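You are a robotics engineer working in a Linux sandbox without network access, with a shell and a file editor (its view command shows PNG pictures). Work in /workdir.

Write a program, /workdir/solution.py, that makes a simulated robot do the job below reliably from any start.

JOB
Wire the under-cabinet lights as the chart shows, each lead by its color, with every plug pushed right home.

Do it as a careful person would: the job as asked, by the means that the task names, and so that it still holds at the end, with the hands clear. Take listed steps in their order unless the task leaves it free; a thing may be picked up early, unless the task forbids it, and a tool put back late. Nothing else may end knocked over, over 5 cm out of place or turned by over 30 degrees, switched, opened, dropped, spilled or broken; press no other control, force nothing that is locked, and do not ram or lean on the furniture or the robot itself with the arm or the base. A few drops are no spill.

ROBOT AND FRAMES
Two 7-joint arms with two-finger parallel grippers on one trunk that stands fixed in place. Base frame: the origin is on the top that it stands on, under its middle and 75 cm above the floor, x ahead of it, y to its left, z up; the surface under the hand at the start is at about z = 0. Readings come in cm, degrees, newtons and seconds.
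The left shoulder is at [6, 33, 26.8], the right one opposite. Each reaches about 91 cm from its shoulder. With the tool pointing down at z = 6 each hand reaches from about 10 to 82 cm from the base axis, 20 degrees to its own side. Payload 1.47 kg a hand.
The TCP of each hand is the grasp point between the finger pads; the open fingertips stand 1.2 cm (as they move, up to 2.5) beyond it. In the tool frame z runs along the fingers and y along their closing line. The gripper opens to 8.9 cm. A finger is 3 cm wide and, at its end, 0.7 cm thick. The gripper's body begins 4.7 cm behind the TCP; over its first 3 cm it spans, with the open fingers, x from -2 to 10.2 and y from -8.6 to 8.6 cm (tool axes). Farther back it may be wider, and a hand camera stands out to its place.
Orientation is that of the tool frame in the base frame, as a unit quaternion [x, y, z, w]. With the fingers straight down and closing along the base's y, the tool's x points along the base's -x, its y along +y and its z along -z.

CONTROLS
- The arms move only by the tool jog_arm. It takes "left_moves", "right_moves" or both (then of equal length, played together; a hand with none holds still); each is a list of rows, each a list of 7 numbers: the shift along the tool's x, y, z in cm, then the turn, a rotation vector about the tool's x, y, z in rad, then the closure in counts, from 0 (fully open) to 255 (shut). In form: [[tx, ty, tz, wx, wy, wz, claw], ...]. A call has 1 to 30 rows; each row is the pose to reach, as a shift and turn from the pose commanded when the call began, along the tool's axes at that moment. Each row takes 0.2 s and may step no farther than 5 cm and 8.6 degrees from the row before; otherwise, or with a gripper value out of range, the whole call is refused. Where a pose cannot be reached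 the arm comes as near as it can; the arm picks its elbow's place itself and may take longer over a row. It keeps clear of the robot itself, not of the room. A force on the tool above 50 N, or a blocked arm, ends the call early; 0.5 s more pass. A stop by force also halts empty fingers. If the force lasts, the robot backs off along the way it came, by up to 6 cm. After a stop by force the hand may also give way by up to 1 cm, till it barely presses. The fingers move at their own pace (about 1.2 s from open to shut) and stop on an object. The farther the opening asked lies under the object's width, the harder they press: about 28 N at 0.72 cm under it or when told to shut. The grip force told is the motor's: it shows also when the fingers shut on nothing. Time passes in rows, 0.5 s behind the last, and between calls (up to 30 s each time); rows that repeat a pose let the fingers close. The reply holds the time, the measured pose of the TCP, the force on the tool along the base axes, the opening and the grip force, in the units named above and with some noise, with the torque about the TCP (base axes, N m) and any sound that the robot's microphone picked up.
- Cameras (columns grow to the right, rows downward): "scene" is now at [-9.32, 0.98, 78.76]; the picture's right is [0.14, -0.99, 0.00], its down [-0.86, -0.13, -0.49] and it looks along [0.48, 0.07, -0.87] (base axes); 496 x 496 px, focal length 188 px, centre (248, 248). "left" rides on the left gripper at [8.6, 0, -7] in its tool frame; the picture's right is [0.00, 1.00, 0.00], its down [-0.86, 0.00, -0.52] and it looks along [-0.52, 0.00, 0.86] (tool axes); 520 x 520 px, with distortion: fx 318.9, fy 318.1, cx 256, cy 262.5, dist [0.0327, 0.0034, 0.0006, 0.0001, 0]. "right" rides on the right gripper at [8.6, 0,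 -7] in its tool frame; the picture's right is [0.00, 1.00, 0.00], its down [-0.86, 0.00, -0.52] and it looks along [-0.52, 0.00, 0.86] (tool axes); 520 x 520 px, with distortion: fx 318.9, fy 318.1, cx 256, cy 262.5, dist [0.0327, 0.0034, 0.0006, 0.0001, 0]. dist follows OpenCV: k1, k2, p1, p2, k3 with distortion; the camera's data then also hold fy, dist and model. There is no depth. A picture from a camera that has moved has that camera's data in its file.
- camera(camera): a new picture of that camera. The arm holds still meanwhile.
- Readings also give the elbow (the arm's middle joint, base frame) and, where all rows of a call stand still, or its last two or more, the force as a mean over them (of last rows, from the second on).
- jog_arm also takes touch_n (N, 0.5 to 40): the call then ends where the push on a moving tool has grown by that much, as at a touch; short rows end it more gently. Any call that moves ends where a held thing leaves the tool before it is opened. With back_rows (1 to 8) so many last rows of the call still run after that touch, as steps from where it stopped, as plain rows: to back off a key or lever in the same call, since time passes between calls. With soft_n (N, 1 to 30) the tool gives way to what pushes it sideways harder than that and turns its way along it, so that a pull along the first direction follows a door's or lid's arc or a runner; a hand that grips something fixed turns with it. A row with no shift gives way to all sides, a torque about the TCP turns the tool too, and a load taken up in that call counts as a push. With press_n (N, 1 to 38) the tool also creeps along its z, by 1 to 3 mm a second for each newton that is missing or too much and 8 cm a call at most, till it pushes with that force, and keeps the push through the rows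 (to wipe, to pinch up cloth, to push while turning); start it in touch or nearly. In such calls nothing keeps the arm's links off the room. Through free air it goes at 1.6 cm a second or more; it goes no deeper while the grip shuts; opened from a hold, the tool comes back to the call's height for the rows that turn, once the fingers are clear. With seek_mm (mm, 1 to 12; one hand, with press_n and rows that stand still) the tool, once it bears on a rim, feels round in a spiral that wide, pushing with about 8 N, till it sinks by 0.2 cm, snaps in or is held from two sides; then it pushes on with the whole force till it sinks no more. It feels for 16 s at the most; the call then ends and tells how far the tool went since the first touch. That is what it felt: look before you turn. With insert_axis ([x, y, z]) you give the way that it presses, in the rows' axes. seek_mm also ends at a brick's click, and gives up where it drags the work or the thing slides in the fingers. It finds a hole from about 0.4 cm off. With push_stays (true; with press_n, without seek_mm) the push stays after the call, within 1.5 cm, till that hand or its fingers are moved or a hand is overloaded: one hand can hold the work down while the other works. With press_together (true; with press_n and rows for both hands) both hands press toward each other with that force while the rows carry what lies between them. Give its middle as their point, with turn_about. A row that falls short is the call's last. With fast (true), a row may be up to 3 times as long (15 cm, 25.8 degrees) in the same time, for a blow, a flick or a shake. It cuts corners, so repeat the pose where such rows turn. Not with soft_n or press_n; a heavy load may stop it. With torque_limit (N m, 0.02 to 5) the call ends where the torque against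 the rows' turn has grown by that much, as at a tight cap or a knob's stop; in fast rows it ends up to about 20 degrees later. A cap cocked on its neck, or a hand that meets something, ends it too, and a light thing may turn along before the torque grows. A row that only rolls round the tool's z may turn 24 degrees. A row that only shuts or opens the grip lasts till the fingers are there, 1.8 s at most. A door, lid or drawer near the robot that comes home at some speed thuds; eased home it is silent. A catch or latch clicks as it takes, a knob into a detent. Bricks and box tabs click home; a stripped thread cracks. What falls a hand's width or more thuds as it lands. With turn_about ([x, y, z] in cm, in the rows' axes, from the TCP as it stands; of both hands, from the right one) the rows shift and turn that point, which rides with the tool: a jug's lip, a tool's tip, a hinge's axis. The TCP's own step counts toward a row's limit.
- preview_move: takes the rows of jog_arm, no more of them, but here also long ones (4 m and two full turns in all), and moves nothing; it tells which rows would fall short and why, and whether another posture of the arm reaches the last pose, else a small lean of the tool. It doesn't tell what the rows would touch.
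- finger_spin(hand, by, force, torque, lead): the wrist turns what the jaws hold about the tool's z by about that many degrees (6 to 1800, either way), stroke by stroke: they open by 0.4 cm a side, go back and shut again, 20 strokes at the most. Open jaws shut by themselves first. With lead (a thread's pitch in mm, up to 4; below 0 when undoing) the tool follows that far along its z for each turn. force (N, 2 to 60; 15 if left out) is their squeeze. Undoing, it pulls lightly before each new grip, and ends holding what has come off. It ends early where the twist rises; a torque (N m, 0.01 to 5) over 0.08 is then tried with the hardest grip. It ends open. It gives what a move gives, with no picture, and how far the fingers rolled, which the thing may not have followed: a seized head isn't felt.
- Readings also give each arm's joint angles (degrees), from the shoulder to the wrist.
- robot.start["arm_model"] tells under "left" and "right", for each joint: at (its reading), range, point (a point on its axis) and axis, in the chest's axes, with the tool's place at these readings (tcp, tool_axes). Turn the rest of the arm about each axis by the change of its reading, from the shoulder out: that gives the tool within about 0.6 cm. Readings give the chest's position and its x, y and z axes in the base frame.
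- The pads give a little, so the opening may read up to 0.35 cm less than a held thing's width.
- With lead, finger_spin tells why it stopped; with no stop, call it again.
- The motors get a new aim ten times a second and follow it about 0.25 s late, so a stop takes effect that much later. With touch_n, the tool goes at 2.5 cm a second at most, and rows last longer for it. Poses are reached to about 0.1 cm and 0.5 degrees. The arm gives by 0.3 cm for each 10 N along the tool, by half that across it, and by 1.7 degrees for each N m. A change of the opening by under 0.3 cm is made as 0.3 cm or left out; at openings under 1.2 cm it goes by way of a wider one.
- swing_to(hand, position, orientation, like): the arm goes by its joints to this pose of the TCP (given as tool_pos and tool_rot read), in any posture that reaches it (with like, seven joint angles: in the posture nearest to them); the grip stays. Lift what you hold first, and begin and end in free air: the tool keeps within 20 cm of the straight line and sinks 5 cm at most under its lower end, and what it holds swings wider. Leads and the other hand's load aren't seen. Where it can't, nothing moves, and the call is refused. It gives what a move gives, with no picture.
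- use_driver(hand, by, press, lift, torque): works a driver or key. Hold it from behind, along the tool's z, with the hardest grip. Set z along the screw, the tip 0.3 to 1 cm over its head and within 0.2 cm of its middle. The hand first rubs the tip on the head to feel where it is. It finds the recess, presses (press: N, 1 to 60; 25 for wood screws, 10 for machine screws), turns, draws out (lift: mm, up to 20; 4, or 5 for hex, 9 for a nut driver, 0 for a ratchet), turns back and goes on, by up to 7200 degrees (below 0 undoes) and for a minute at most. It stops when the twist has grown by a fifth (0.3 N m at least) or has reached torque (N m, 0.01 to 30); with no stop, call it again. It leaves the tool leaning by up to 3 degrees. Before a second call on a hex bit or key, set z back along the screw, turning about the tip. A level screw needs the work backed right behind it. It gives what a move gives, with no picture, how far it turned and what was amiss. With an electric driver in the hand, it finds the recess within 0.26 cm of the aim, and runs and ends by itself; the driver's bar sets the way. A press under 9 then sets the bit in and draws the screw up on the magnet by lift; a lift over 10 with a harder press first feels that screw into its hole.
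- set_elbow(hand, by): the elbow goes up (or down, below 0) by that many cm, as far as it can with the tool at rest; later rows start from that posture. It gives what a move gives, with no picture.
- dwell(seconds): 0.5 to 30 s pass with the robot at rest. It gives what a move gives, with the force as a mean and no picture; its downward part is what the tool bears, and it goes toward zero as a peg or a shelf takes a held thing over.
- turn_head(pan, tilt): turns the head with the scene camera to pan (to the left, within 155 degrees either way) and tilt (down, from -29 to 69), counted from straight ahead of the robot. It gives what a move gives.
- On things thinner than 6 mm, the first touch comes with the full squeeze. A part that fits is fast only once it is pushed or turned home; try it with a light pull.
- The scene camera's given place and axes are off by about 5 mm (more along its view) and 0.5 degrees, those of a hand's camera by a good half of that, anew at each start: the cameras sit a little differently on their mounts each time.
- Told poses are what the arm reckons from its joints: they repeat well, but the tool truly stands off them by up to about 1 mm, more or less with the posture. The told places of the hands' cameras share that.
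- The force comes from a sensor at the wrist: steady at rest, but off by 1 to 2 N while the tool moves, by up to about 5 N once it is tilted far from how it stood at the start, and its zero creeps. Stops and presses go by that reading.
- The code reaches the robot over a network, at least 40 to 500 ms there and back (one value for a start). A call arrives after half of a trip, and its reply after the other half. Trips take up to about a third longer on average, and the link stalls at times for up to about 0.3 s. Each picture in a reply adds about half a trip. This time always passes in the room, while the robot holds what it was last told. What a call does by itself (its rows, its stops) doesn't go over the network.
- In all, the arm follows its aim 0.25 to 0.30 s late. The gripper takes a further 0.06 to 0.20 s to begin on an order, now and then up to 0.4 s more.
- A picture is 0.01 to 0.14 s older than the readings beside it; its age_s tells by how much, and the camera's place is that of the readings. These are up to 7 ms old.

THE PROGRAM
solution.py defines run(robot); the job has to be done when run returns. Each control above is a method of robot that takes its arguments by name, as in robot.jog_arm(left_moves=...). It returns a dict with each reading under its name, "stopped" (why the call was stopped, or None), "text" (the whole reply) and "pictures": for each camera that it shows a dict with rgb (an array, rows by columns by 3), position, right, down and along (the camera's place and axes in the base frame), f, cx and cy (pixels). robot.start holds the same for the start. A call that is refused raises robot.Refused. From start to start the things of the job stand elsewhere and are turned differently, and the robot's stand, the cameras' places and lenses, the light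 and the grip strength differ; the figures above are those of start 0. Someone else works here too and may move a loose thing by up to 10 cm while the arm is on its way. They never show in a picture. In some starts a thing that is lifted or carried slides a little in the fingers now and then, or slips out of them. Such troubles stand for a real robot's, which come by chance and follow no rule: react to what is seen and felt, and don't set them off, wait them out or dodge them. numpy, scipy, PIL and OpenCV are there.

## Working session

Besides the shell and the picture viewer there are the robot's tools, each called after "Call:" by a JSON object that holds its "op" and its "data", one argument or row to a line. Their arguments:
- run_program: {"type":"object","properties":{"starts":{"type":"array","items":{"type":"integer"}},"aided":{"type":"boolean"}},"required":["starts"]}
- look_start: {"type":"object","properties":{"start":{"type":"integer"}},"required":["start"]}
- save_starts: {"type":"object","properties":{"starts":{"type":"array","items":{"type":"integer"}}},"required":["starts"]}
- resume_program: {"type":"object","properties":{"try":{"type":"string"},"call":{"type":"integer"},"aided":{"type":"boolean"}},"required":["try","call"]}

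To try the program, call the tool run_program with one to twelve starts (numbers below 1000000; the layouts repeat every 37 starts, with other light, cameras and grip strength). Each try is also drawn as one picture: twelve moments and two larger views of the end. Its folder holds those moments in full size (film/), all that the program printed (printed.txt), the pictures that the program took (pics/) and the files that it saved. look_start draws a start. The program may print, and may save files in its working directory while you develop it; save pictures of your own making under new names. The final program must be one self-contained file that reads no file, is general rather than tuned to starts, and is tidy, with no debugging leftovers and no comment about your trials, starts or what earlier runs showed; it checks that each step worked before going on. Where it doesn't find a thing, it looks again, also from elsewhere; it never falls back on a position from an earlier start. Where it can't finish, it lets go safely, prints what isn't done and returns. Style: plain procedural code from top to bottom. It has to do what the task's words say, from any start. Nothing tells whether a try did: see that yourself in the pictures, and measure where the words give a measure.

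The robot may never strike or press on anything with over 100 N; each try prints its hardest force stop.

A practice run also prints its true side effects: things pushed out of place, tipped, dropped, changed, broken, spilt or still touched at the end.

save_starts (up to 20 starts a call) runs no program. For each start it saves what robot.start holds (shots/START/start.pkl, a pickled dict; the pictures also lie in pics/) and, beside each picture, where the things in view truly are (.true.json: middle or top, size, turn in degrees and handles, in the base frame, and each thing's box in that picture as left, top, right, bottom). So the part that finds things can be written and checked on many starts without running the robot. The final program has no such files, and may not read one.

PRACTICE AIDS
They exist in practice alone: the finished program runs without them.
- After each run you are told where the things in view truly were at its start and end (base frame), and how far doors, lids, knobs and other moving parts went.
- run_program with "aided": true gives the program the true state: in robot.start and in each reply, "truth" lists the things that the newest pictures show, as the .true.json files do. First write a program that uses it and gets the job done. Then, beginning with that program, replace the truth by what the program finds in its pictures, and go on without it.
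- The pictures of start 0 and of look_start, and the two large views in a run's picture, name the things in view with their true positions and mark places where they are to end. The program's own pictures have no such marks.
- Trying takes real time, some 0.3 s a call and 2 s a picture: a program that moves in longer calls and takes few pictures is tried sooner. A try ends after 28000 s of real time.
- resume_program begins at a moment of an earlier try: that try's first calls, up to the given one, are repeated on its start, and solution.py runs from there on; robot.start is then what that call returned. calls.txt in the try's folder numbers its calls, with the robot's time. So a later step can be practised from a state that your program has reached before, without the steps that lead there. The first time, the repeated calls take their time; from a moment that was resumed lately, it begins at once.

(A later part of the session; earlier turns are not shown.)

View /workdir/dev/m2.png

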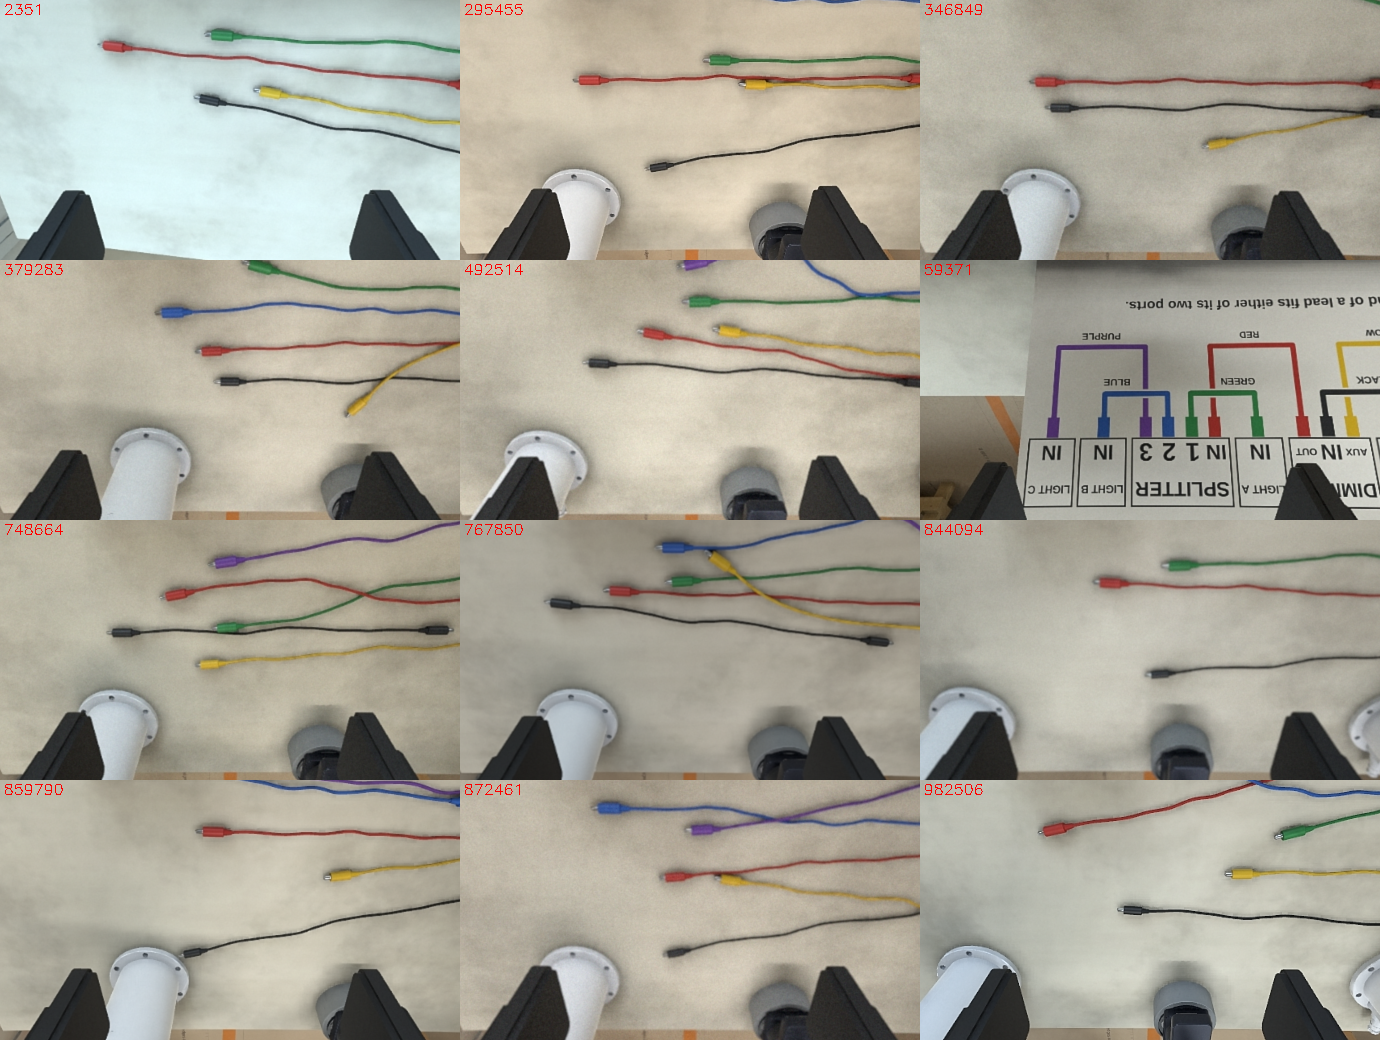

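```bash
cd /workdir && python - <<'E'
import glob, cv2, numpy as np
tiles=[]
for run in sorted(glob.glob('runs/050_*')):
    fs=sorted(glob.glob(run+'/pics/*.png'),key=lambda f:int(f.split('/')[-1].split('_')[0]))
    fs=[f for f in fs if int(f.split('/')[-1].split('_')[0])>0]
    k=next(i for i,f in enumerate(fs) if 'right' in f.split('/')[-1])
    im=cv2.imread(fs[k-1])[::-1,::-1][70:380].copy()
    cv2.putText(im,run.split('start')[1],(3,14),0,.5,(0,0,255),1)
    tiles.append(im)
cv2.imwrite('dev/m2.png',np.vstack([np.hstack(tiles[i:i+3]) for i in range(0,12,3)]))
E
```

```text
(no output)
```

View /workdir/dev/m2.png

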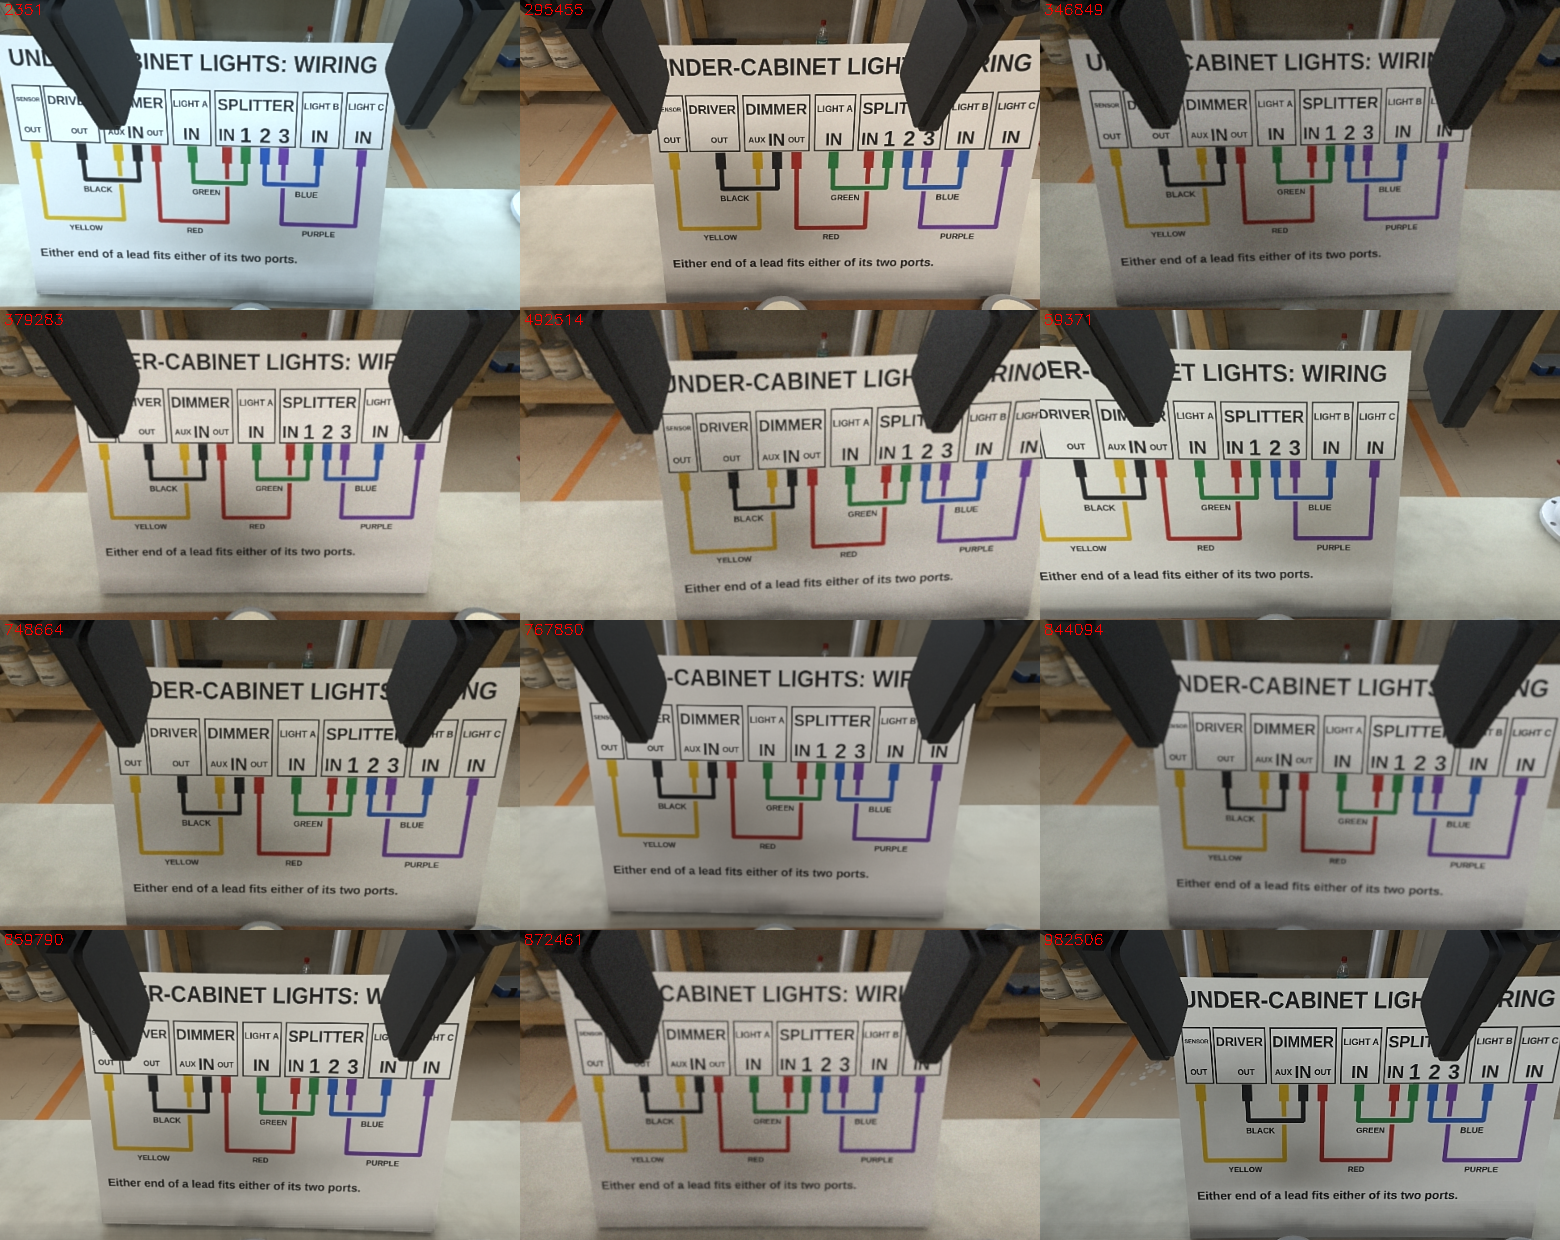

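```bash
cd /workdir && python - <<'E'
import glob, random
used={int(r.split('start')[1].split('_')[0]) for r in glob.glob('runs/*start*')}
done={int(r.split('start')[1])%37 for r in glob.glob('runs/050_*')}
print(sorted(done))
random.seed(51)
rest=[k for k in range(37) if k not in done]; random.shuffle(rest)
out=[]
for k in rest:
    while True:
        n=random.randrange(30,27000)*37+k
        if n not in used: break
    out.append(n)
print(out[:12],[n%37 for n in out[:12]]); print(out[12:],[n%37 for n in out[12:]])
E
md5sum solution.py
```

```text
[1, 6, 7, 8, 10, 11, 13, 20, 21, 23, 26, 33]
[40619, 580347, 820682, 988719, 216450, 422137, 747736, 364462, 446310, 545560, 953692, 963034] [30, 2, 22, 5, 0, 4, 3, 12, 16, 32, 17, 35]
[925140, 787607, 235449, 927725, 922910, 36830, 532353, 204789, 571094, 16622, 74583, 129934, 957574] [29, 25, 18, 24, 19, 15, 34, 31, 36, 9, 28, 27, 14]
4158f58b63a5242fa5706242afa69eb4  solution.py
```

Call:
{"op": "run_program", "data": {
  "starts": [40619,580347,820682,988719,216450,422137,747736,364462,446310,545560,953692,963034]
}}

```text
start 40619: the program ran to its end; ended at 1343 s after 477 calls; force stops 0; side effects: none; picture: runs/051_start40619/film.png
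truly, at the start (base frame, cm): black lead middle [18.7, -8.0, 0.2]; yellow lead middle [19.9, -9.4, 0.3]; yellow plug middle [23.4, 11.4, 0.6], turned -10.0 degrees; yellow plug middle [15.3, -29.9, 0.6], turned 165.0 degrees; red lead middle [26.8, 9.4, 0.3]; red plug middle [24.4, 30.3, 0.6], turned 6.0 degrees; red plug middle [30.6, -11.3, 0.7], turned -162.0 degrees; green lead middle [29.0, -7.9, 0.2]; green plug middle [30.8, 13.1, 0.6], turned -5.0 degrees; blue lead middle [38.2, 6.2, 0.2]; blue plug middle [35.7, 27.2, 0.6], turned 7.0 degrees; blue plug middle [40.6, -14.7, 0.6], turned -173.0 degrees; purple lead middle [36.4, -15.9, 0.2]; purple plug middle [31.2, 4.1, 0.6], turned 27.0 degrees; purple plug middle [37.1, -36.9, 0.6], turned 179.0 degrees; wiring chart middle [62.0, 6.7, 13.3], turned -92.0 degrees
truly, at the end (base frame, cm): black lead middle [30.6, 13.1, 1.6]; black plug middle [41.2, 8.5, 4.1], turned -90.0 degrees; yellow lead middle [30.8, 20.3, 1.9]; yellow plug middle [41.2, 12.3, 4.2], turned -90.0 degrees; red lead middle [30.7, -2.5, 1.9]; red plug middle [41.2, 4.6, 4.2], turned -89.0 degrees; red plug middle [41.2, -9.4, 4.2], turned -90.0 degrees; green lead middle [30.8, -5.5, 1.9]; green plug middle [41.2, -13.1, 4.2], turned -90.0 degrees; green plug middle [41.2, -2.5, 4.2], turned -90.0 degrees; blue lead middle [34.5, -17.3, 2.5]; blue plug middle [41.2, -16.9, 4.2], turned -90.0 degrees; blue plug middle [41.2, -27.5, 4.2], turned -90.0 degrees; purple lead middle [30.7, -28.0, 1.9]; purple plug middle [41.2, -20.6, 4.2], turned -90.0 degrees; purple plug middle [41.1, -35.8, 4.2], turned -90.0 degrees
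All twelve plugs are home as the chart shows.

start 580347: the program ran to its end; ended at 1511 s after 508 calls; force stops 0; side effects: none; picture: runs/051_start580347/film.png
truly, at the start (base frame, cm): black lead middle [21.3, 15.8, 0.3]; black plug middle [23.9, 36.6, 0.6], turned 1.0 degrees; black plug middle [17.4, -4.9, 0.6], turned 173.0 degrees; yellow lead middle [21.0, 5.6, 0.2]; red lead middle [35.7, 12.2, 0.3]; red plug middle [29.3, 32.3, 0.6], turned 15.0 degrees; red plug middle [40.5, -7.9, 0.6], turned 176.0 degrees; green lead middle [33.2, 7.1, 0.4]; green plug middle [37.5, 27.7, 0.6], turned -11.0 degrees; green plug middle [31.0, -13.7, 0.6], turned 173.0 degrees; blue lead middle [31.3, -0.9, 0.2]; blue plug middle [34.1, 19.9, 0.6], turned -14.0 degrees; blue plug middle [28.6, -21.8, 0.6], turned 172.0 degrees; purple lead middle [39.4, -2.1, 0.2]; purple plug middle [40.8, 18.8, 0.6], turned 0.0 degrees; purple plug middle [37.2, -23.0, 0.6], turned 177.0 degrees
truly, at the end (base frame, cm): black lead middle [31.5, 25.6, 1.9]; black plug middle [41.2, 18.5, 4.1], turned -90.0 degrees; yellow lead middle [31.2, 29.3, 2.5]; yellow plug middle [41.2, 22.3, 4.2], turned -90.0 degrees; red lead middle [31.4, 8.3, 2.2]; red plug middle [41.2, 0.6, 4.2], turned -90.0 degrees; red plug middle [41.2, 14.7, 4.2], turned -90.0 degrees; green lead middle [31.0, 2.1, 1.9]; green plug middle [41.2, 7.5, 4.2], turned -90.0 degrees; green plug middle [41.2, -3.1, 4.2], turned -90.0 degrees; blue lead middle [30.3, -12.7, 2.0]; blue plug middle [41.1, -17.5, 4.1], turned -90.0 degrees; blue plug middle [41.2, -6.9, 4.2], turned -90.0 degrees; purple lead middle [30.8, -17.1, 2.0]; purple plug middle [41.1, -10.6, 4.2], turned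 -90.0 degrees; purple plug middle [41.2, -25.8, 4.2], turned -90.0 degrees
All twelve plugs are home as the chart shows.

start 820682: the program ran to its end; ended at 1417 s after 502 calls; force stops 0; side effects: none; picture: runs/051_start820682/film.png
truly, at the start (base frame, cm): black lead middle [20.9, -0.1, 0.2]; black plug middle [22.4, 20.9, 0.6], turned -4.0 degrees; black plug middle [19.4, -21.2, 0.6], turned 176.0 degrees; yellow lead middle [24.8, -5.3, 0.2]; yellow plug middle [25.9, 15.7, 0.6], turned -3.0 degrees; yellow plug middle [23.8, -26.4, 0.6], turned 177.0 degrees; red lead middle [29.2, 0.0, 0.2]; red plug middle [29.7, 21.1, 0.6], turned -1.0 degrees; red plug middle [28.6, -21.0, 0.6], turned 178.0 degrees; green lead middle [40.8, -21.0, 0.2]; green plug middle [41.4, 0.0, 0.6], turned -1.0 degrees; green plug middle [40.3, -42.1, 0.6], turned 178.0 degrees; blue lead middle [39.1, 1.9, 0.2]; blue plug middle [39.3, 23.0, 0.6], turned -1.0 degrees; blue plug middle [38.9, -19.1, 0.6], turned 179.0 degrees; purple lead middle [35.6, -4.9, 0.2]
truly, at the end (base frame, cm): black lead middle [30.4, 14.2, 1.7]; black plug middle [41.2, 8.5, 4.2], turned -90.0 degrees; yellow lead middle [30.9, 20.2, 1.8]; yellow plug middle [41.2, 12.3, 4.2], turned -90.0 degrees; red lead middle [30.5, -2.5, 1.9]; red plug middle [41.2, -9.4, 4.2], turned -90.0 degrees; red plug middle [41.2, 4.7, 4.2], turned -90.0 degrees; green lead middle [31.6, -6.3, 1.8]; green plug middle [41.2, -2.5, 4.2], turned -90.0 degrees; green plug middle [41.2, -13.1, 4.2], turned -90.0 degrees; blue lead middle [30.9, -24.0, 1.8]; blue plug middle [41.2, -16.9, 4.2], turned -91.0 degrees; blue plug middle [41.2, -27.5, 4.2], turned -89.0 degrees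; purple lead middle [30.7, -27.7, 1.9]; purple plug middle [41.2, -20.6, 4.2], turned -89.0 degrees; purple plug middle [41.2, -35.8, 4.2], turned -90.0 degrees
All twelve plugs are home as the chart shows.

start 988719: the program ran to its end; ended at 1231 s after 443 calls; force stops 0; side effects: none; picture: runs/051_start988719/film.png
truly, at the start (base frame, cm): black lead middle [19.6, 7.6, 0.2]; black plug middle [21.0, 28.6, 0.6], turned -4.0 degrees; yellow lead middle [21.5, -11.2, 0.2]; yellow plug middle [17.4, -31.9, 0.6], turned 169.0 degrees; red lead middle [31.8, 13.5, 0.2]; red plug middle [35.2, 34.3, 0.6], turned -9.0 degrees; green lead middle [33.3, -17.5, 0.2]; green plug middle [30.9, 3.4, 0.6], turned 4.0 degrees; green plug middle [36.1, -38.4, 0.6], turned -173.0 degrees; blue lead middle [37.5, 0.8, 0.2]; blue plug middle [34.4, 21.6, 0.6], turned 6.0 degrees; blue plug middle [41.3, -19.9, 0.6], turned -169.0 degrees; purple lead middle [39.5, -8.9, 0.3]; purple plug middle [37.5, 11.7, 0.6], turned 20.0 degrees; purple plug middle [41.5, -29.5, 0.6], turned -163.0 degrees; wiring chart middle [63.1, -3.6, 13.3], turned -92.0 degrees
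truly, at the end (base frame, cm): black lead middle [30.4, 14.3, 1.9]; black plug middle [41.2, 8.5, 4.2], turned -90.0 degrees; yellow lead middle [30.9, 20.7, 1.8]; yellow plug middle [41.2, 12.3, 4.3], turned -90.0 degrees; red lead middle [30.5, -2.5, 2.1]; red plug middle [41.2, -9.4, 4.2], turned -90.0 degrees; red plug middle [41.2, 4.7, 4.3], turned -89.0 degrees; green lead middle [30.6, -8.6, 1.7]; green plug middle [41.2, -2.5, 4.2], turned -90.0 degrees; green plug middle [41.2, -13.1, 4.2], turned -90.0 degrees; blue lead middle [31.3, -22.9, 2.0]; blue plug middle [41.1, -16.9, 4.3], turned -90.0 degrees; blue plug middle [41.1, -27.5, 4.3], turned -89.0 degrees; purple lead middle [32.5, -30.5, 2.1]; purple plug middle [41.1, -20.6, 4.2], turned -90.0 degrees; purple plug middle [41.2, -35.8, 4.2], turned -90.0 degrees
All twelve plugs are home as the chart shows.

start 216450: the program ran to its end; ended at 1310 s after 464 calls; force stops 0; side effects: none; picture: runs/051_start216450/film.png
truly, at the start (base frame, cm): black lead middle [24.6, 24.9, 0.2]; black plug middle [29.8, 45.3, 0.6], turned -12.0 degrees; black plug middle [17.6, 5.1, 0.6], turned 156.0 degrees; yellow lead middle [20.8, 2.5, 0.3]; yellow plug middle [23.9, 23.3, 0.7], turned -6.0 degrees; yellow plug middle [16.3, -18.1, 0.6], turned 168.0 degrees; red lead middle [32.0, 12.5, 0.2]; red plug middle [30.8, 33.4, 0.6], turned -4.0 degrees; red plug middle [29.9, -7.9, 0.6], turned 158.0 degrees; green lead middle [30.0, -1.1, 0.3]; green plug middle [39.0, 17.3, 0.6], turned -43.0 degrees; green plug middle [27.4, -21.7, 0.6], turned 180.0 degrees; blue lead middle [40.2, 12.9, 0.2]; blue plug middle [39.2, 33.9, 0.6], turned 3.0 degrees; blue plug middle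 [40.6, -8.2, 0.6], turned -178.0 degrees; purple lead middle [38.3, -2.2, 0.3]
truly, at the end (base frame, cm): black lead middle [30.5, 23.6, 1.9]; black plug middle [41.2, 18.5, 4.2], turned -91.0 degrees; yellow lead middle [30.8, 29.3, 2.7]; yellow plug middle [41.2, 22.3, 4.2], turned -90.0 degrees; red lead middle [30.5, 7.1, 2.1]; red plug middle [41.2, 0.6, 4.2], turned -90.0 degrees; red plug middle [41.2, 14.7, 4.2], turned -91.0 degrees; green lead middle [30.4, 2.3, 1.9]; green plug middle [41.2, -3.1, 4.2], turned -90.0 degrees; green plug middle [41.2, 7.5, 4.2], turned -90.0 degrees; blue lead middle [31.9, -15.8, 2.0]; blue plug middle [41.2, -17.6, 4.2], turned -89.0 degrees; blue plug middle [41.2, -6.9, 4.2], turned -90.0 degrees; purple lead middle [31.2, -18.5, 1.9]; purple plug middle [41.1, -10.6, 4.3], turned -91.0 degrees; purple plug middle [41.2, -25.8, 4.2], turned 87.0 degrees
All twelve plugs are home as the chart shows.

start 422137: the program ran to its end; ended at 1348 s after 470 calls; force stops 0; side effects: none; picture: runs/051_start422137/film.png
truly, at the start (base frame, cm): black lead middle [17.5, 0.2, 0.2]; black plug middle [13.0, -20.4, 0.6], turned 168.0 degrees; yellow lead middle [23.2, -12.1, 0.2]; yellow plug middle [23.1, 9.0, 0.6], turned 0.0 degrees; red lead middle [29.3, 7.5, 0.2]; red plug middle [29.8, 28.6, 0.6], turned -1.0 degrees; red plug middle [28.8, -13.5, 0.6], turned 179.0 degrees; green lead middle [34.7, -7.5, 0.2]; green plug middle [41.4, 12.4, 0.6], turned -20.0 degrees; blue lead middle [37.5, -2.1, 0.3]; blue plug middle [37.1, 18.8, 0.6], turned -11.0 degrees; blue plug middle [39.7, -23.0, 0.6], turned -177.0 degrees; purple lead middle [34.7, -14.7, 0.5]; purple plug middle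 [37.7, 6.2, 0.6], turned -5.0 degrees; purple plug middle [30.4, -35.3, 0.6], turned 169.0 degrees; wiring chart middle [63.3, -6.7, 13.3], turned -87.0 degrees
truly, at the end (base frame, cm): black lead middle [30.4, 14.1, 1.8]; black plug middle [41.2, 8.5, 4.2], turned -90.0 degrees; yellow lead middle [30.9, 20.6, 1.6]; yellow plug middle [41.2, 12.3, 4.2], turned -90.0 degrees; red lead middle [30.6, -2.3, 1.9]; red plug middle [41.2, 4.7, 4.2], turned -90.0 degrees; red plug middle [41.2, -9.4, 4.2], turned -90.0 degrees; green lead middle [33.8, -12.6, 2.5]; green plug middle [41.2, -13.1, 4.2], turned -89.0 degrees; green plug middle [41.2, -2.5, 4.2], turned -88.0 degrees; blue lead middle [31.5, -25.4, 1.6]; blue plug middle [41.2, -16.9, 4.2], turned -90.0 degrees; blue plug middle [41.1, -27.6, 4.2], turned -88.0 degrees; purple lead middle [30.7, -27.1, 2.0]; purple plug middle [41.2, -20.6, 4.2], turned -89.0 degrees; purple plug middle [41.1, -35.8, 4.2], turned -90.0 degrees
All twelve plugs are home as the chart shows.

start 747736: the program ran to its end; ended at 1200 s after 454 calls; force stops 0; side effects: none; picture: runs/051_start747736/film.png
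truly, at the start (base frame, cm): black lead middle [19.9, 7.1, 0.2]; black plug middle [18.6, 28.1, 0.6], turned 4.0 degrees; black plug middle [21.2, -14.0, 0.6], turned -176.0 degrees; yellow lead middle [22.3, -10.7, 0.2]; yellow plug middle [22.9, 10.4, 0.6], turned -1.0 degrees; yellow plug middle [21.8, -31.7, 0.6], turned 179.0 degrees; red lead middle [29.1, -3.8, 0.2]; red plug middle [30.8, 17.2, 0.6], turned -5.0 degrees; red plug middle [27.3, -24.8, 0.6], turned 175.0 degrees; green lead middle [31.5, -10.9, 0.2]; green plug middle [31.8, 10.1, 0.6], turned -3.0 degrees; green plug middle [32.1, -32.0, 0.6], turned -177.0 degrees; blue lead middle [37.9, 0.1, 0.2]; blue plug middle [40.8, 20.9, 0.6], turned -8.0 degrees; blue plug middle [35.3, -20.8, 0.6], turned 172.0 degrees; purple lead middle [39.0, -8.2, 0.2]
truly, at the end (base frame, cm): black lead middle [30.4, 14.5, 1.8]; black plug middle [41.2, 8.5, 4.2], turned -90.0 degrees; yellow lead middle [30.8, 20.6, 1.8]; yellow plug middle [41.2, 12.3, 4.2], turned -91.0 degrees; red lead middle [30.5, -2.6, 2.1]; red plug middle [41.2, -9.4, 4.2], turned -90.0 degrees; red plug middle [41.2, 4.7, 4.2], turned -90.0 degrees; green lead middle [30.6, -7.9, 1.8]; green plug middle [41.2, -2.5, 4.2], turned -89.0 degrees; green plug middle [41.2, -13.1, 4.2], turned -90.0 degrees; blue lead middle [30.7, -20.6, 2.3]; blue plug middle [41.2, -16.9, 4.2], turned -89.0 degrees; blue plug middle [41.2, -27.5, 4.1], turned 176.0 degrees; purple lead middle [30.6, -28.2, 1.7]; purple plug middle [41.2, -20.6, 4.2], turned -90.0 degrees; purple plug middle [41.1, -35.8, 4.1], turned -91.0 degrees
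All twelve plugs are home as the chart shows.

start 364462: the program ran to its end; ended at 1783 s after 597 calls; force stops 0; side effects: none; picture: runs/051_start364462/film.png
truly, at the start (base frame, cm): black lead middle [20.5, 1.4, 0.2]; black plug middle [24.0, 22.2, 0.6], turned -9.0 degrees; black plug middle [17.1, -19.4, 0.6], turned 171.0 degrees; yellow lead middle [27.8, -25.4, 0.2]; yellow plug middle [23.6, -4.8, 0.6], turned 12.0 degrees; yellow plug middle [32.1, -46.1, 0.6], turned -168.0 degrees; red lead middle [39.5, 2.2, 0.6]; red plug middle [38.2, 23.1, 0.6], turned -5.0 degrees; red plug middle [40.5, -18.6, 0.6], turned 171.0 degrees; green lead middle [30.2, -5.0, 0.2]; green plug middle [30.4, 16.1, 0.6], turned -1.0 degrees; green plug middle [30.0, -26.0, 0.6], turned 179.0 degrees; blue lead middle [37.9, -5.4, 0.3]; blue plug middle [41.2, 15.4, 0.6], turned -9.0 degrees; blue plug middle [34.7, -26.2, 0.6], turned 172.0 degrees; purple lead middle [40.1, -8.6, 0.2]
truly, at the end (base frame, cm): black lead middle [30.4, 9.1, 1.7]; black plug middle [41.2, 14.5, 4.1], turned -91.0 degrees; black plug middle [41.2, 3.5, 4.1], turned -90.0 degrees; yellow lead middle [30.8, 15.5, 1.7]; yellow plug middle [41.2, 7.3, 4.2], turned -90.0 degrees; yellow plug middle [41.2, 23.5, 4.2], turned -90.0 degrees; red lead middle [32.3, -11.5, 2.1]; red plug middle [41.1, -14.4, 4.1], turned -171.0 degrees; red plug middle [41.2, -0.3, 4.2], turned -88.0 degrees; green lead middle [30.7, -13.9, 1.8]; green plug middle [41.2, -18.1, 4.2], turned -90.0 degrees; blue lead middle [30.8, -27.8, 2.1]; blue plug middle [41.1, -32.5, 4.2], turned 89.0 degrees; blue plug middle [41.1, -21.9, 4.2], turned -91.0 degrees; purple lead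 middle [34.8, -29.6, 2.1]; purple plug middle [41.2, -25.6, 4.2], turned -90.0 degrees
All twelve plugs are home as the chart shows.

start 446310: the program ran to its end; ended at 1302 s after 455 calls; force stops 0; side effects: none; picture: runs/051_start446310/film.png
truly, at the start (base frame, cm): black lead middle [18.2, 4.8, 0.2]; black plug middle [16.3, -16.2, 0.6], turned 175.0 degrees; yellow lead middle [22.8, -11.0, 0.2]; yellow plug middle [25.0, 9.9, 0.6], turned -6.0 degrees; red lead middle [27.1, 2.3, 0.2]; red plug middle [26.3, 23.4, 0.6], turned 2.0 degrees; red plug middle [27.9, -18.7, 0.6], turned -178.0 degrees; green lead middle [41.1, -1.7, 0.2]; green plug middle [41.6, 19.4, 0.6], turned -1.0 degrees; green plug middle [40.6, -22.8, 0.6], turned 179.0 degrees; blue lead middle [39.0, 8.7, 0.3]; blue plug middle [38.4, 29.7, 0.6], turned 1.0 degrees; blue plug middle [41.6, -12.2, 0.7], turned -168.0 degrees; purple lead middle [38.6, -11.0, 0.2]; purple plug middle [39.5, 10.0, 0.6], turned -1.0 degrees; purple plug middle [37.6, -32.1, 0.6], turned 178.0 degrees
truly, at the end (base frame, cm): black lead middle [30.3, 13.4, 2.1]; black plug middle [41.1, 8.5, 4.1], turned 3.0 degrees; yellow lead middle [30.9, 20.6, 1.7]; yellow plug middle [41.2, 12.3, 4.2], turned -90.0 degrees; red lead middle [30.6, -2.0, 2.1]; red plug middle [41.2, -9.4, 4.2], turned -90.0 degrees; red plug middle [41.2, 4.7, 4.2], turned -90.0 degrees; green lead middle [33.1, -12.9, 2.4]; green plug middle [41.2, -2.5, 4.2], turned 90.0 degrees; green plug middle [41.1, -13.1, 4.2], turned 90.0 degrees; blue lead middle [31.1, -19.6, 2.0]; blue plug middle [41.1, -27.5, 4.2], turned -90.0 degrees; blue plug middle [41.2, -16.9, 4.2], turned -90.0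 degrees; purple lead middle [30.7, -28.2, 1.8]; purple plug middle [41.1, -20.7, 4.3], turned -87.0 degrees; purple plug middle [41.2, -35.8, 4.2], turned -90.0 degrees
All twelve plugs are home as the chart shows.

start 545560: the program ran to its end; ended at 1389 s after 487 calls; force stops 0; side effects: none; picture: runs/051_start545560/film.png
truly, at the start (base frame, cm): black lead middle [20.0, 11.3, 0.2]; black plug middle [22.8, 32.1, 0.6], turned -8.0 degrees; black plug middle [17.2, -9.5, 0.6], turned 175.0 degrees; yellow lead middle [19.2, 2.1, 0.3]; yellow plug middle [15.4, 22.4, 0.6], turned 0.0 degrees; yellow plug middle [23.9, -18.3, 0.6], turned -170.0 degrees; red lead middle [29.5, 10.3, 0.2]; red plug middle [30.8, 31.4, 0.6], turned -4.0 degrees; red plug middle [28.2, -10.7, 0.6], turned 176.0 degrees; green lead middle [38.8, 12.1, 0.3]; green plug middle [38.5, 33.1, 0.6], turned 7.0 degrees; green plug middle [41.6, -8.4, 0.9], turned -163.0 degrees; blue lead middle [41.1, 4.6, 0.2]; blue plug middle [41.1, 25.6, 0.6], turned 0.0 degrees; blue plug middle [41.1, -16.4, 0.6], turned -178.0 degrees; purple lead middle [33.0, 2.4, 0.2]
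truly, at the end (base frame, cm): black lead middle [30.4, 24.2, 1.7]; black plug middle [41.2, 18.5, 4.1], turned -89.0 degrees; yellow lead middle [30.8, 30.6, 3.0]; yellow plug middle [41.2, 22.3, 4.2], turned -91.0 degrees; red lead middle [30.6, 7.8, 1.9]; red plug middle [41.2, 14.7, 4.2], turned -90.0 degrees; red plug middle [41.2, 0.6, 4.2], turned -91.0 degrees; green lead middle [30.6, 3.0, 1.7]; green plug middle [41.2, 7.5, 4.2], turned -91.0 degrees; green plug middle [41.1, -3.1, 4.1], turned -88.0 degrees; blue lead middle [32.6, -7.1, 1.8]; blue plug middle [41.2, -6.9, 4.2], turned -91.0 degrees; blue plug middle [41.2, -17.5, 4.2], turned -90.0 degrees; purple lead middle [31.8, -20.7, 2.3]; purple plug middle [41.2, -10.6, 4.2], turned -90.0 degrees; purple plug middle [41.2, -25.8, 4.2], turned -90.0 degrees
All twelve plugs are home as the chart shows.

start 953692: the program ran to its end; ended at 1344 s after 493 calls; force stops 0; side effects: none; picture: runs/051_start953692/film.png
truly, at the start (base frame, cm): black lead middle [22.8, 9.3, 0.2]; yellow lead middle [21.9, -13.2, 0.2]; red lead middle [27.2, -7.7, 0.2]; red plug middle [27.6, -28.8, 0.6], turned -179.0 degrees; green lead middle [32.1, -15.7, 0.2]; green plug middle [32.3, 5.4, 0.6], turned 0.0 degrees; green plug middle [32.0, -36.7, 0.6], turned 180.0 degrees; blue lead middle [41.0, 6.7, 0.2]; blue plug middle [40.6, 27.8, 0.6], turned 1.0 degrees; blue plug middle [41.3, -14.3, 0.6], turned -179.0 degrees; purple lead middle [37.5, -7.2, 0.2]; purple plug middle [39.9, 13.7, 0.6], turned -6.0 degrees; purple plug middle [35.1, -28.1, 0.6], turned 173.0 degrees; wiring chart middle [63.3, -3.2, 13.3], turned -92.0 degrees
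truly, at the end (base frame, cm): black lead middle [30.5, 14.5, 1.9]; black plug middle [41.2, 8.5, 4.2], turned -90.0 degrees; yellow lead middle [30.8, 20.7, 1.9]; yellow plug middle [41.2, 12.3, 4.2], turned -91.0 degrees; red lead middle [30.5, -2.5, 2.1]; red plug middle [41.2, -9.4, 4.2], turned -90.0 degrees; red plug middle [41.2, 4.7, 4.2], turned -90.0 degrees; green lead middle [30.5, -7.5, 1.8]; green plug middle [41.1, -13.1, 4.2], turned -89.0 degrees; green plug middle [41.2, -2.5, 4.2], turned -90.0 degrees; blue lead middle [31.2, -19.2, 3.2]; blue plug middle [41.2, -16.9, 4.2], turned -90.0 degrees; blue plug middle [41.2, -27.5, 4.2], turned -90.0 degrees; purple lead middle [32.3, -25.1, 3.8]; purple plug middle [41.1, -20.6, 4.2], turned -91.0 degrees; purple plug middle [41.1, -35.8, 4.2], turned -89.0 degrees
All twelve plugs are home as the chart shows.

start 963034: the program ran to its end; ended at 1445 s after 511 calls; force stops 0; side effects: none; picture: runs/051_start963034/film.png
truly, at the start (base frame, cm): black lead middle [25.2, 23.7, 0.2]; black plug middle [29.0, 44.4, 0.6], turned -10.0 degrees; black plug middle [21.4, 2.9, 0.6], turned 170.0 degrees; yellow lead middle [24.5, -0.7, 0.3]; yellow plug middle [22.8, 20.2, 0.7], turned 9.0 degrees; yellow plug middle [24.4, -21.8, 0.6], turned 179.0 degrees; red lead middle [28.7, 10.4, 0.2]; red plug middle [28.1, 31.5, 0.6], turned 1.0 degrees; red plug middle [29.2, -10.7, 0.6], turned -179.0 degrees; green lead middle [36.5, -10.9, 0.2]; green plug middle [30.8, 9.3, 0.6], turned 14.0 degrees; green plug middle [41.6, -31.1, 0.6], turned -178.0 degrees; blue lead middle [38.9, 21.3, 0.2]; blue plug middle [36.2, 42.2, 0.6], turned 7.0 degrees; blue plug middle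 [41.5, 0.3, 0.6], turned -173.0 degrees; purple lead middle [37.9, -5.9, 0.3]
truly, at the end (base frame, cm): black lead middle [30.6, 24.7, 2.5]; black plug middle [41.1, 18.5, 4.1], turned -91.0 degrees; yellow lead middle [30.9, 30.1, 2.3]; yellow plug middle [41.2, 22.3, 4.2], turned -90.0 degrees; red lead middle [30.6, 7.9, 1.9]; red plug middle [41.2, 14.7, 4.2], turned -90.0 degrees; red plug middle [41.2, 0.6, 4.2], turned -90.0 degrees; green lead middle [30.5, 0.7, 1.6]; green plug middle [41.2, -3.1, 4.2], turned -90.0 degrees; green plug middle [41.2, 7.5, 4.2], turned -90.0 degrees; blue lead middle [30.6, -12.4, 2.0]; blue plug middle [41.1, -17.5, 4.2], turned -89.0 degrees; blue plug middle [41.2, -6.9, 4.2], turned -90.0 degrees; purple lead middle [30.8, -18.4, 2.8]; purple plug middle [41.2, -10.6, 4.3], turned -90.0 degrees; purple plug middle [41.2, -25.8, 4.2], turned -90.0 degrees
All twelve plugs are home as the chart shows.
```

```bash
cd /workdir && python dev/row.py runs/051_* && md5sum solution.py
```

```text
4158f58b63a5242fa5706242afa69eb4  solution.py
```

View /workdir/dev/m1.png

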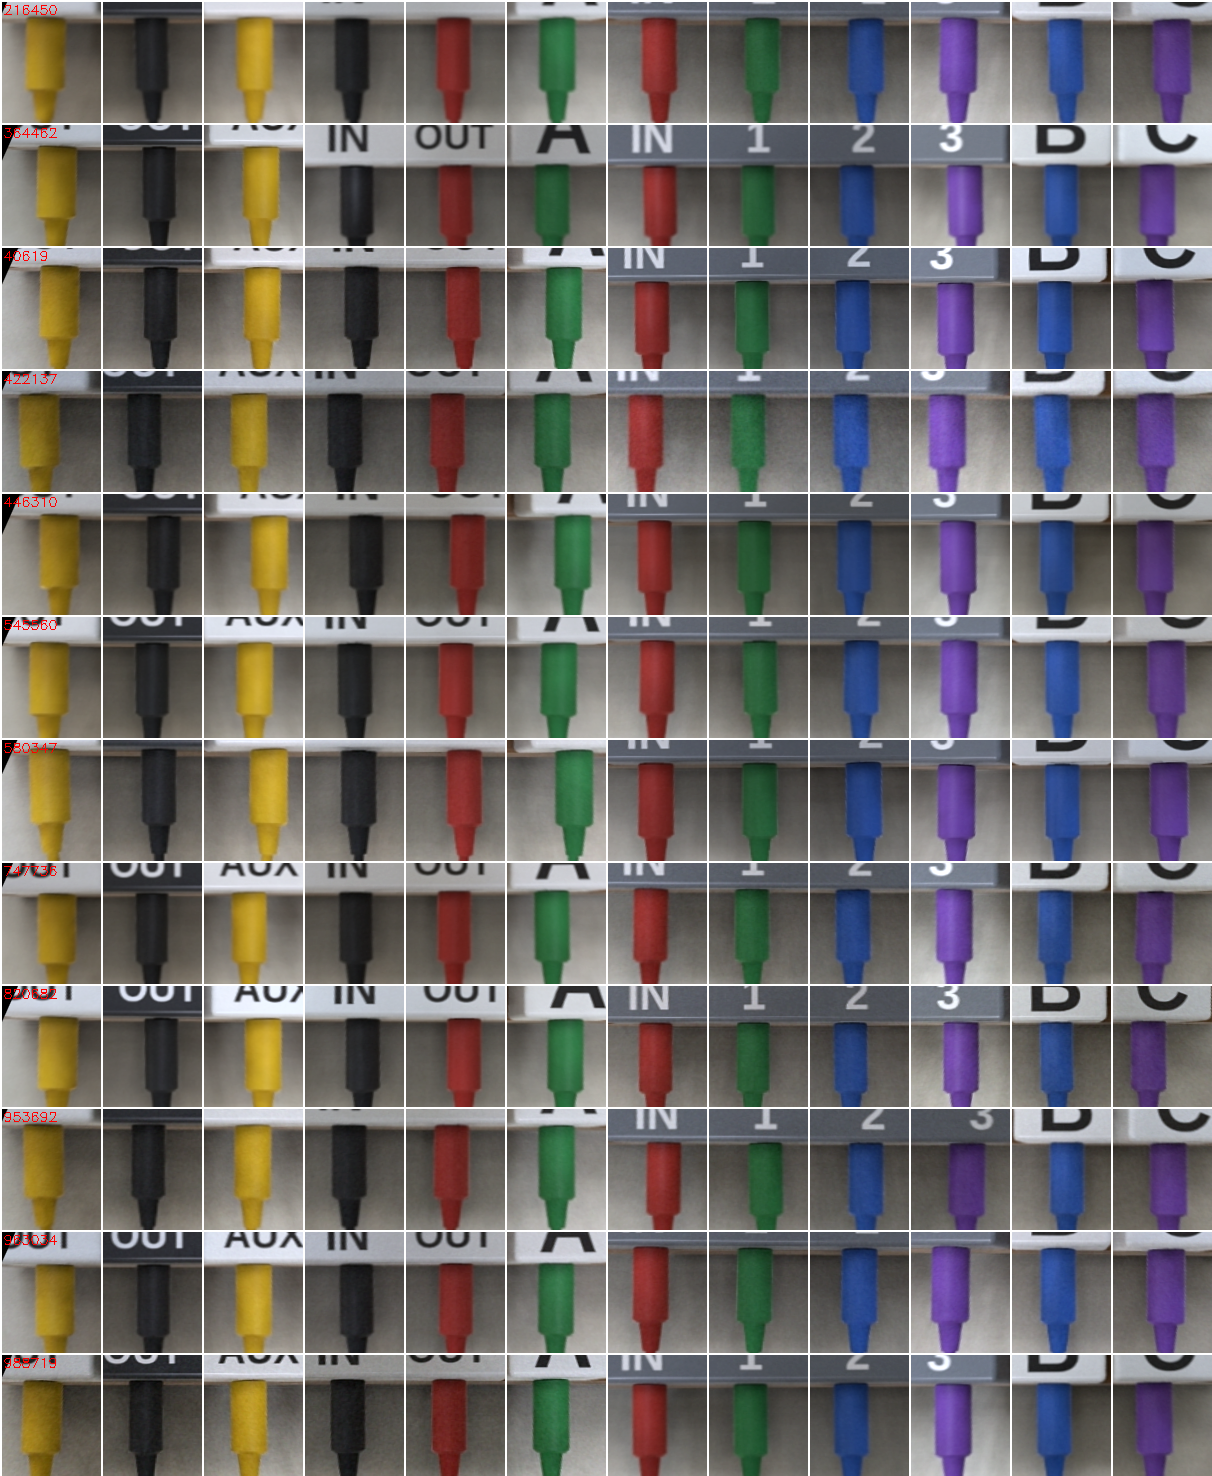

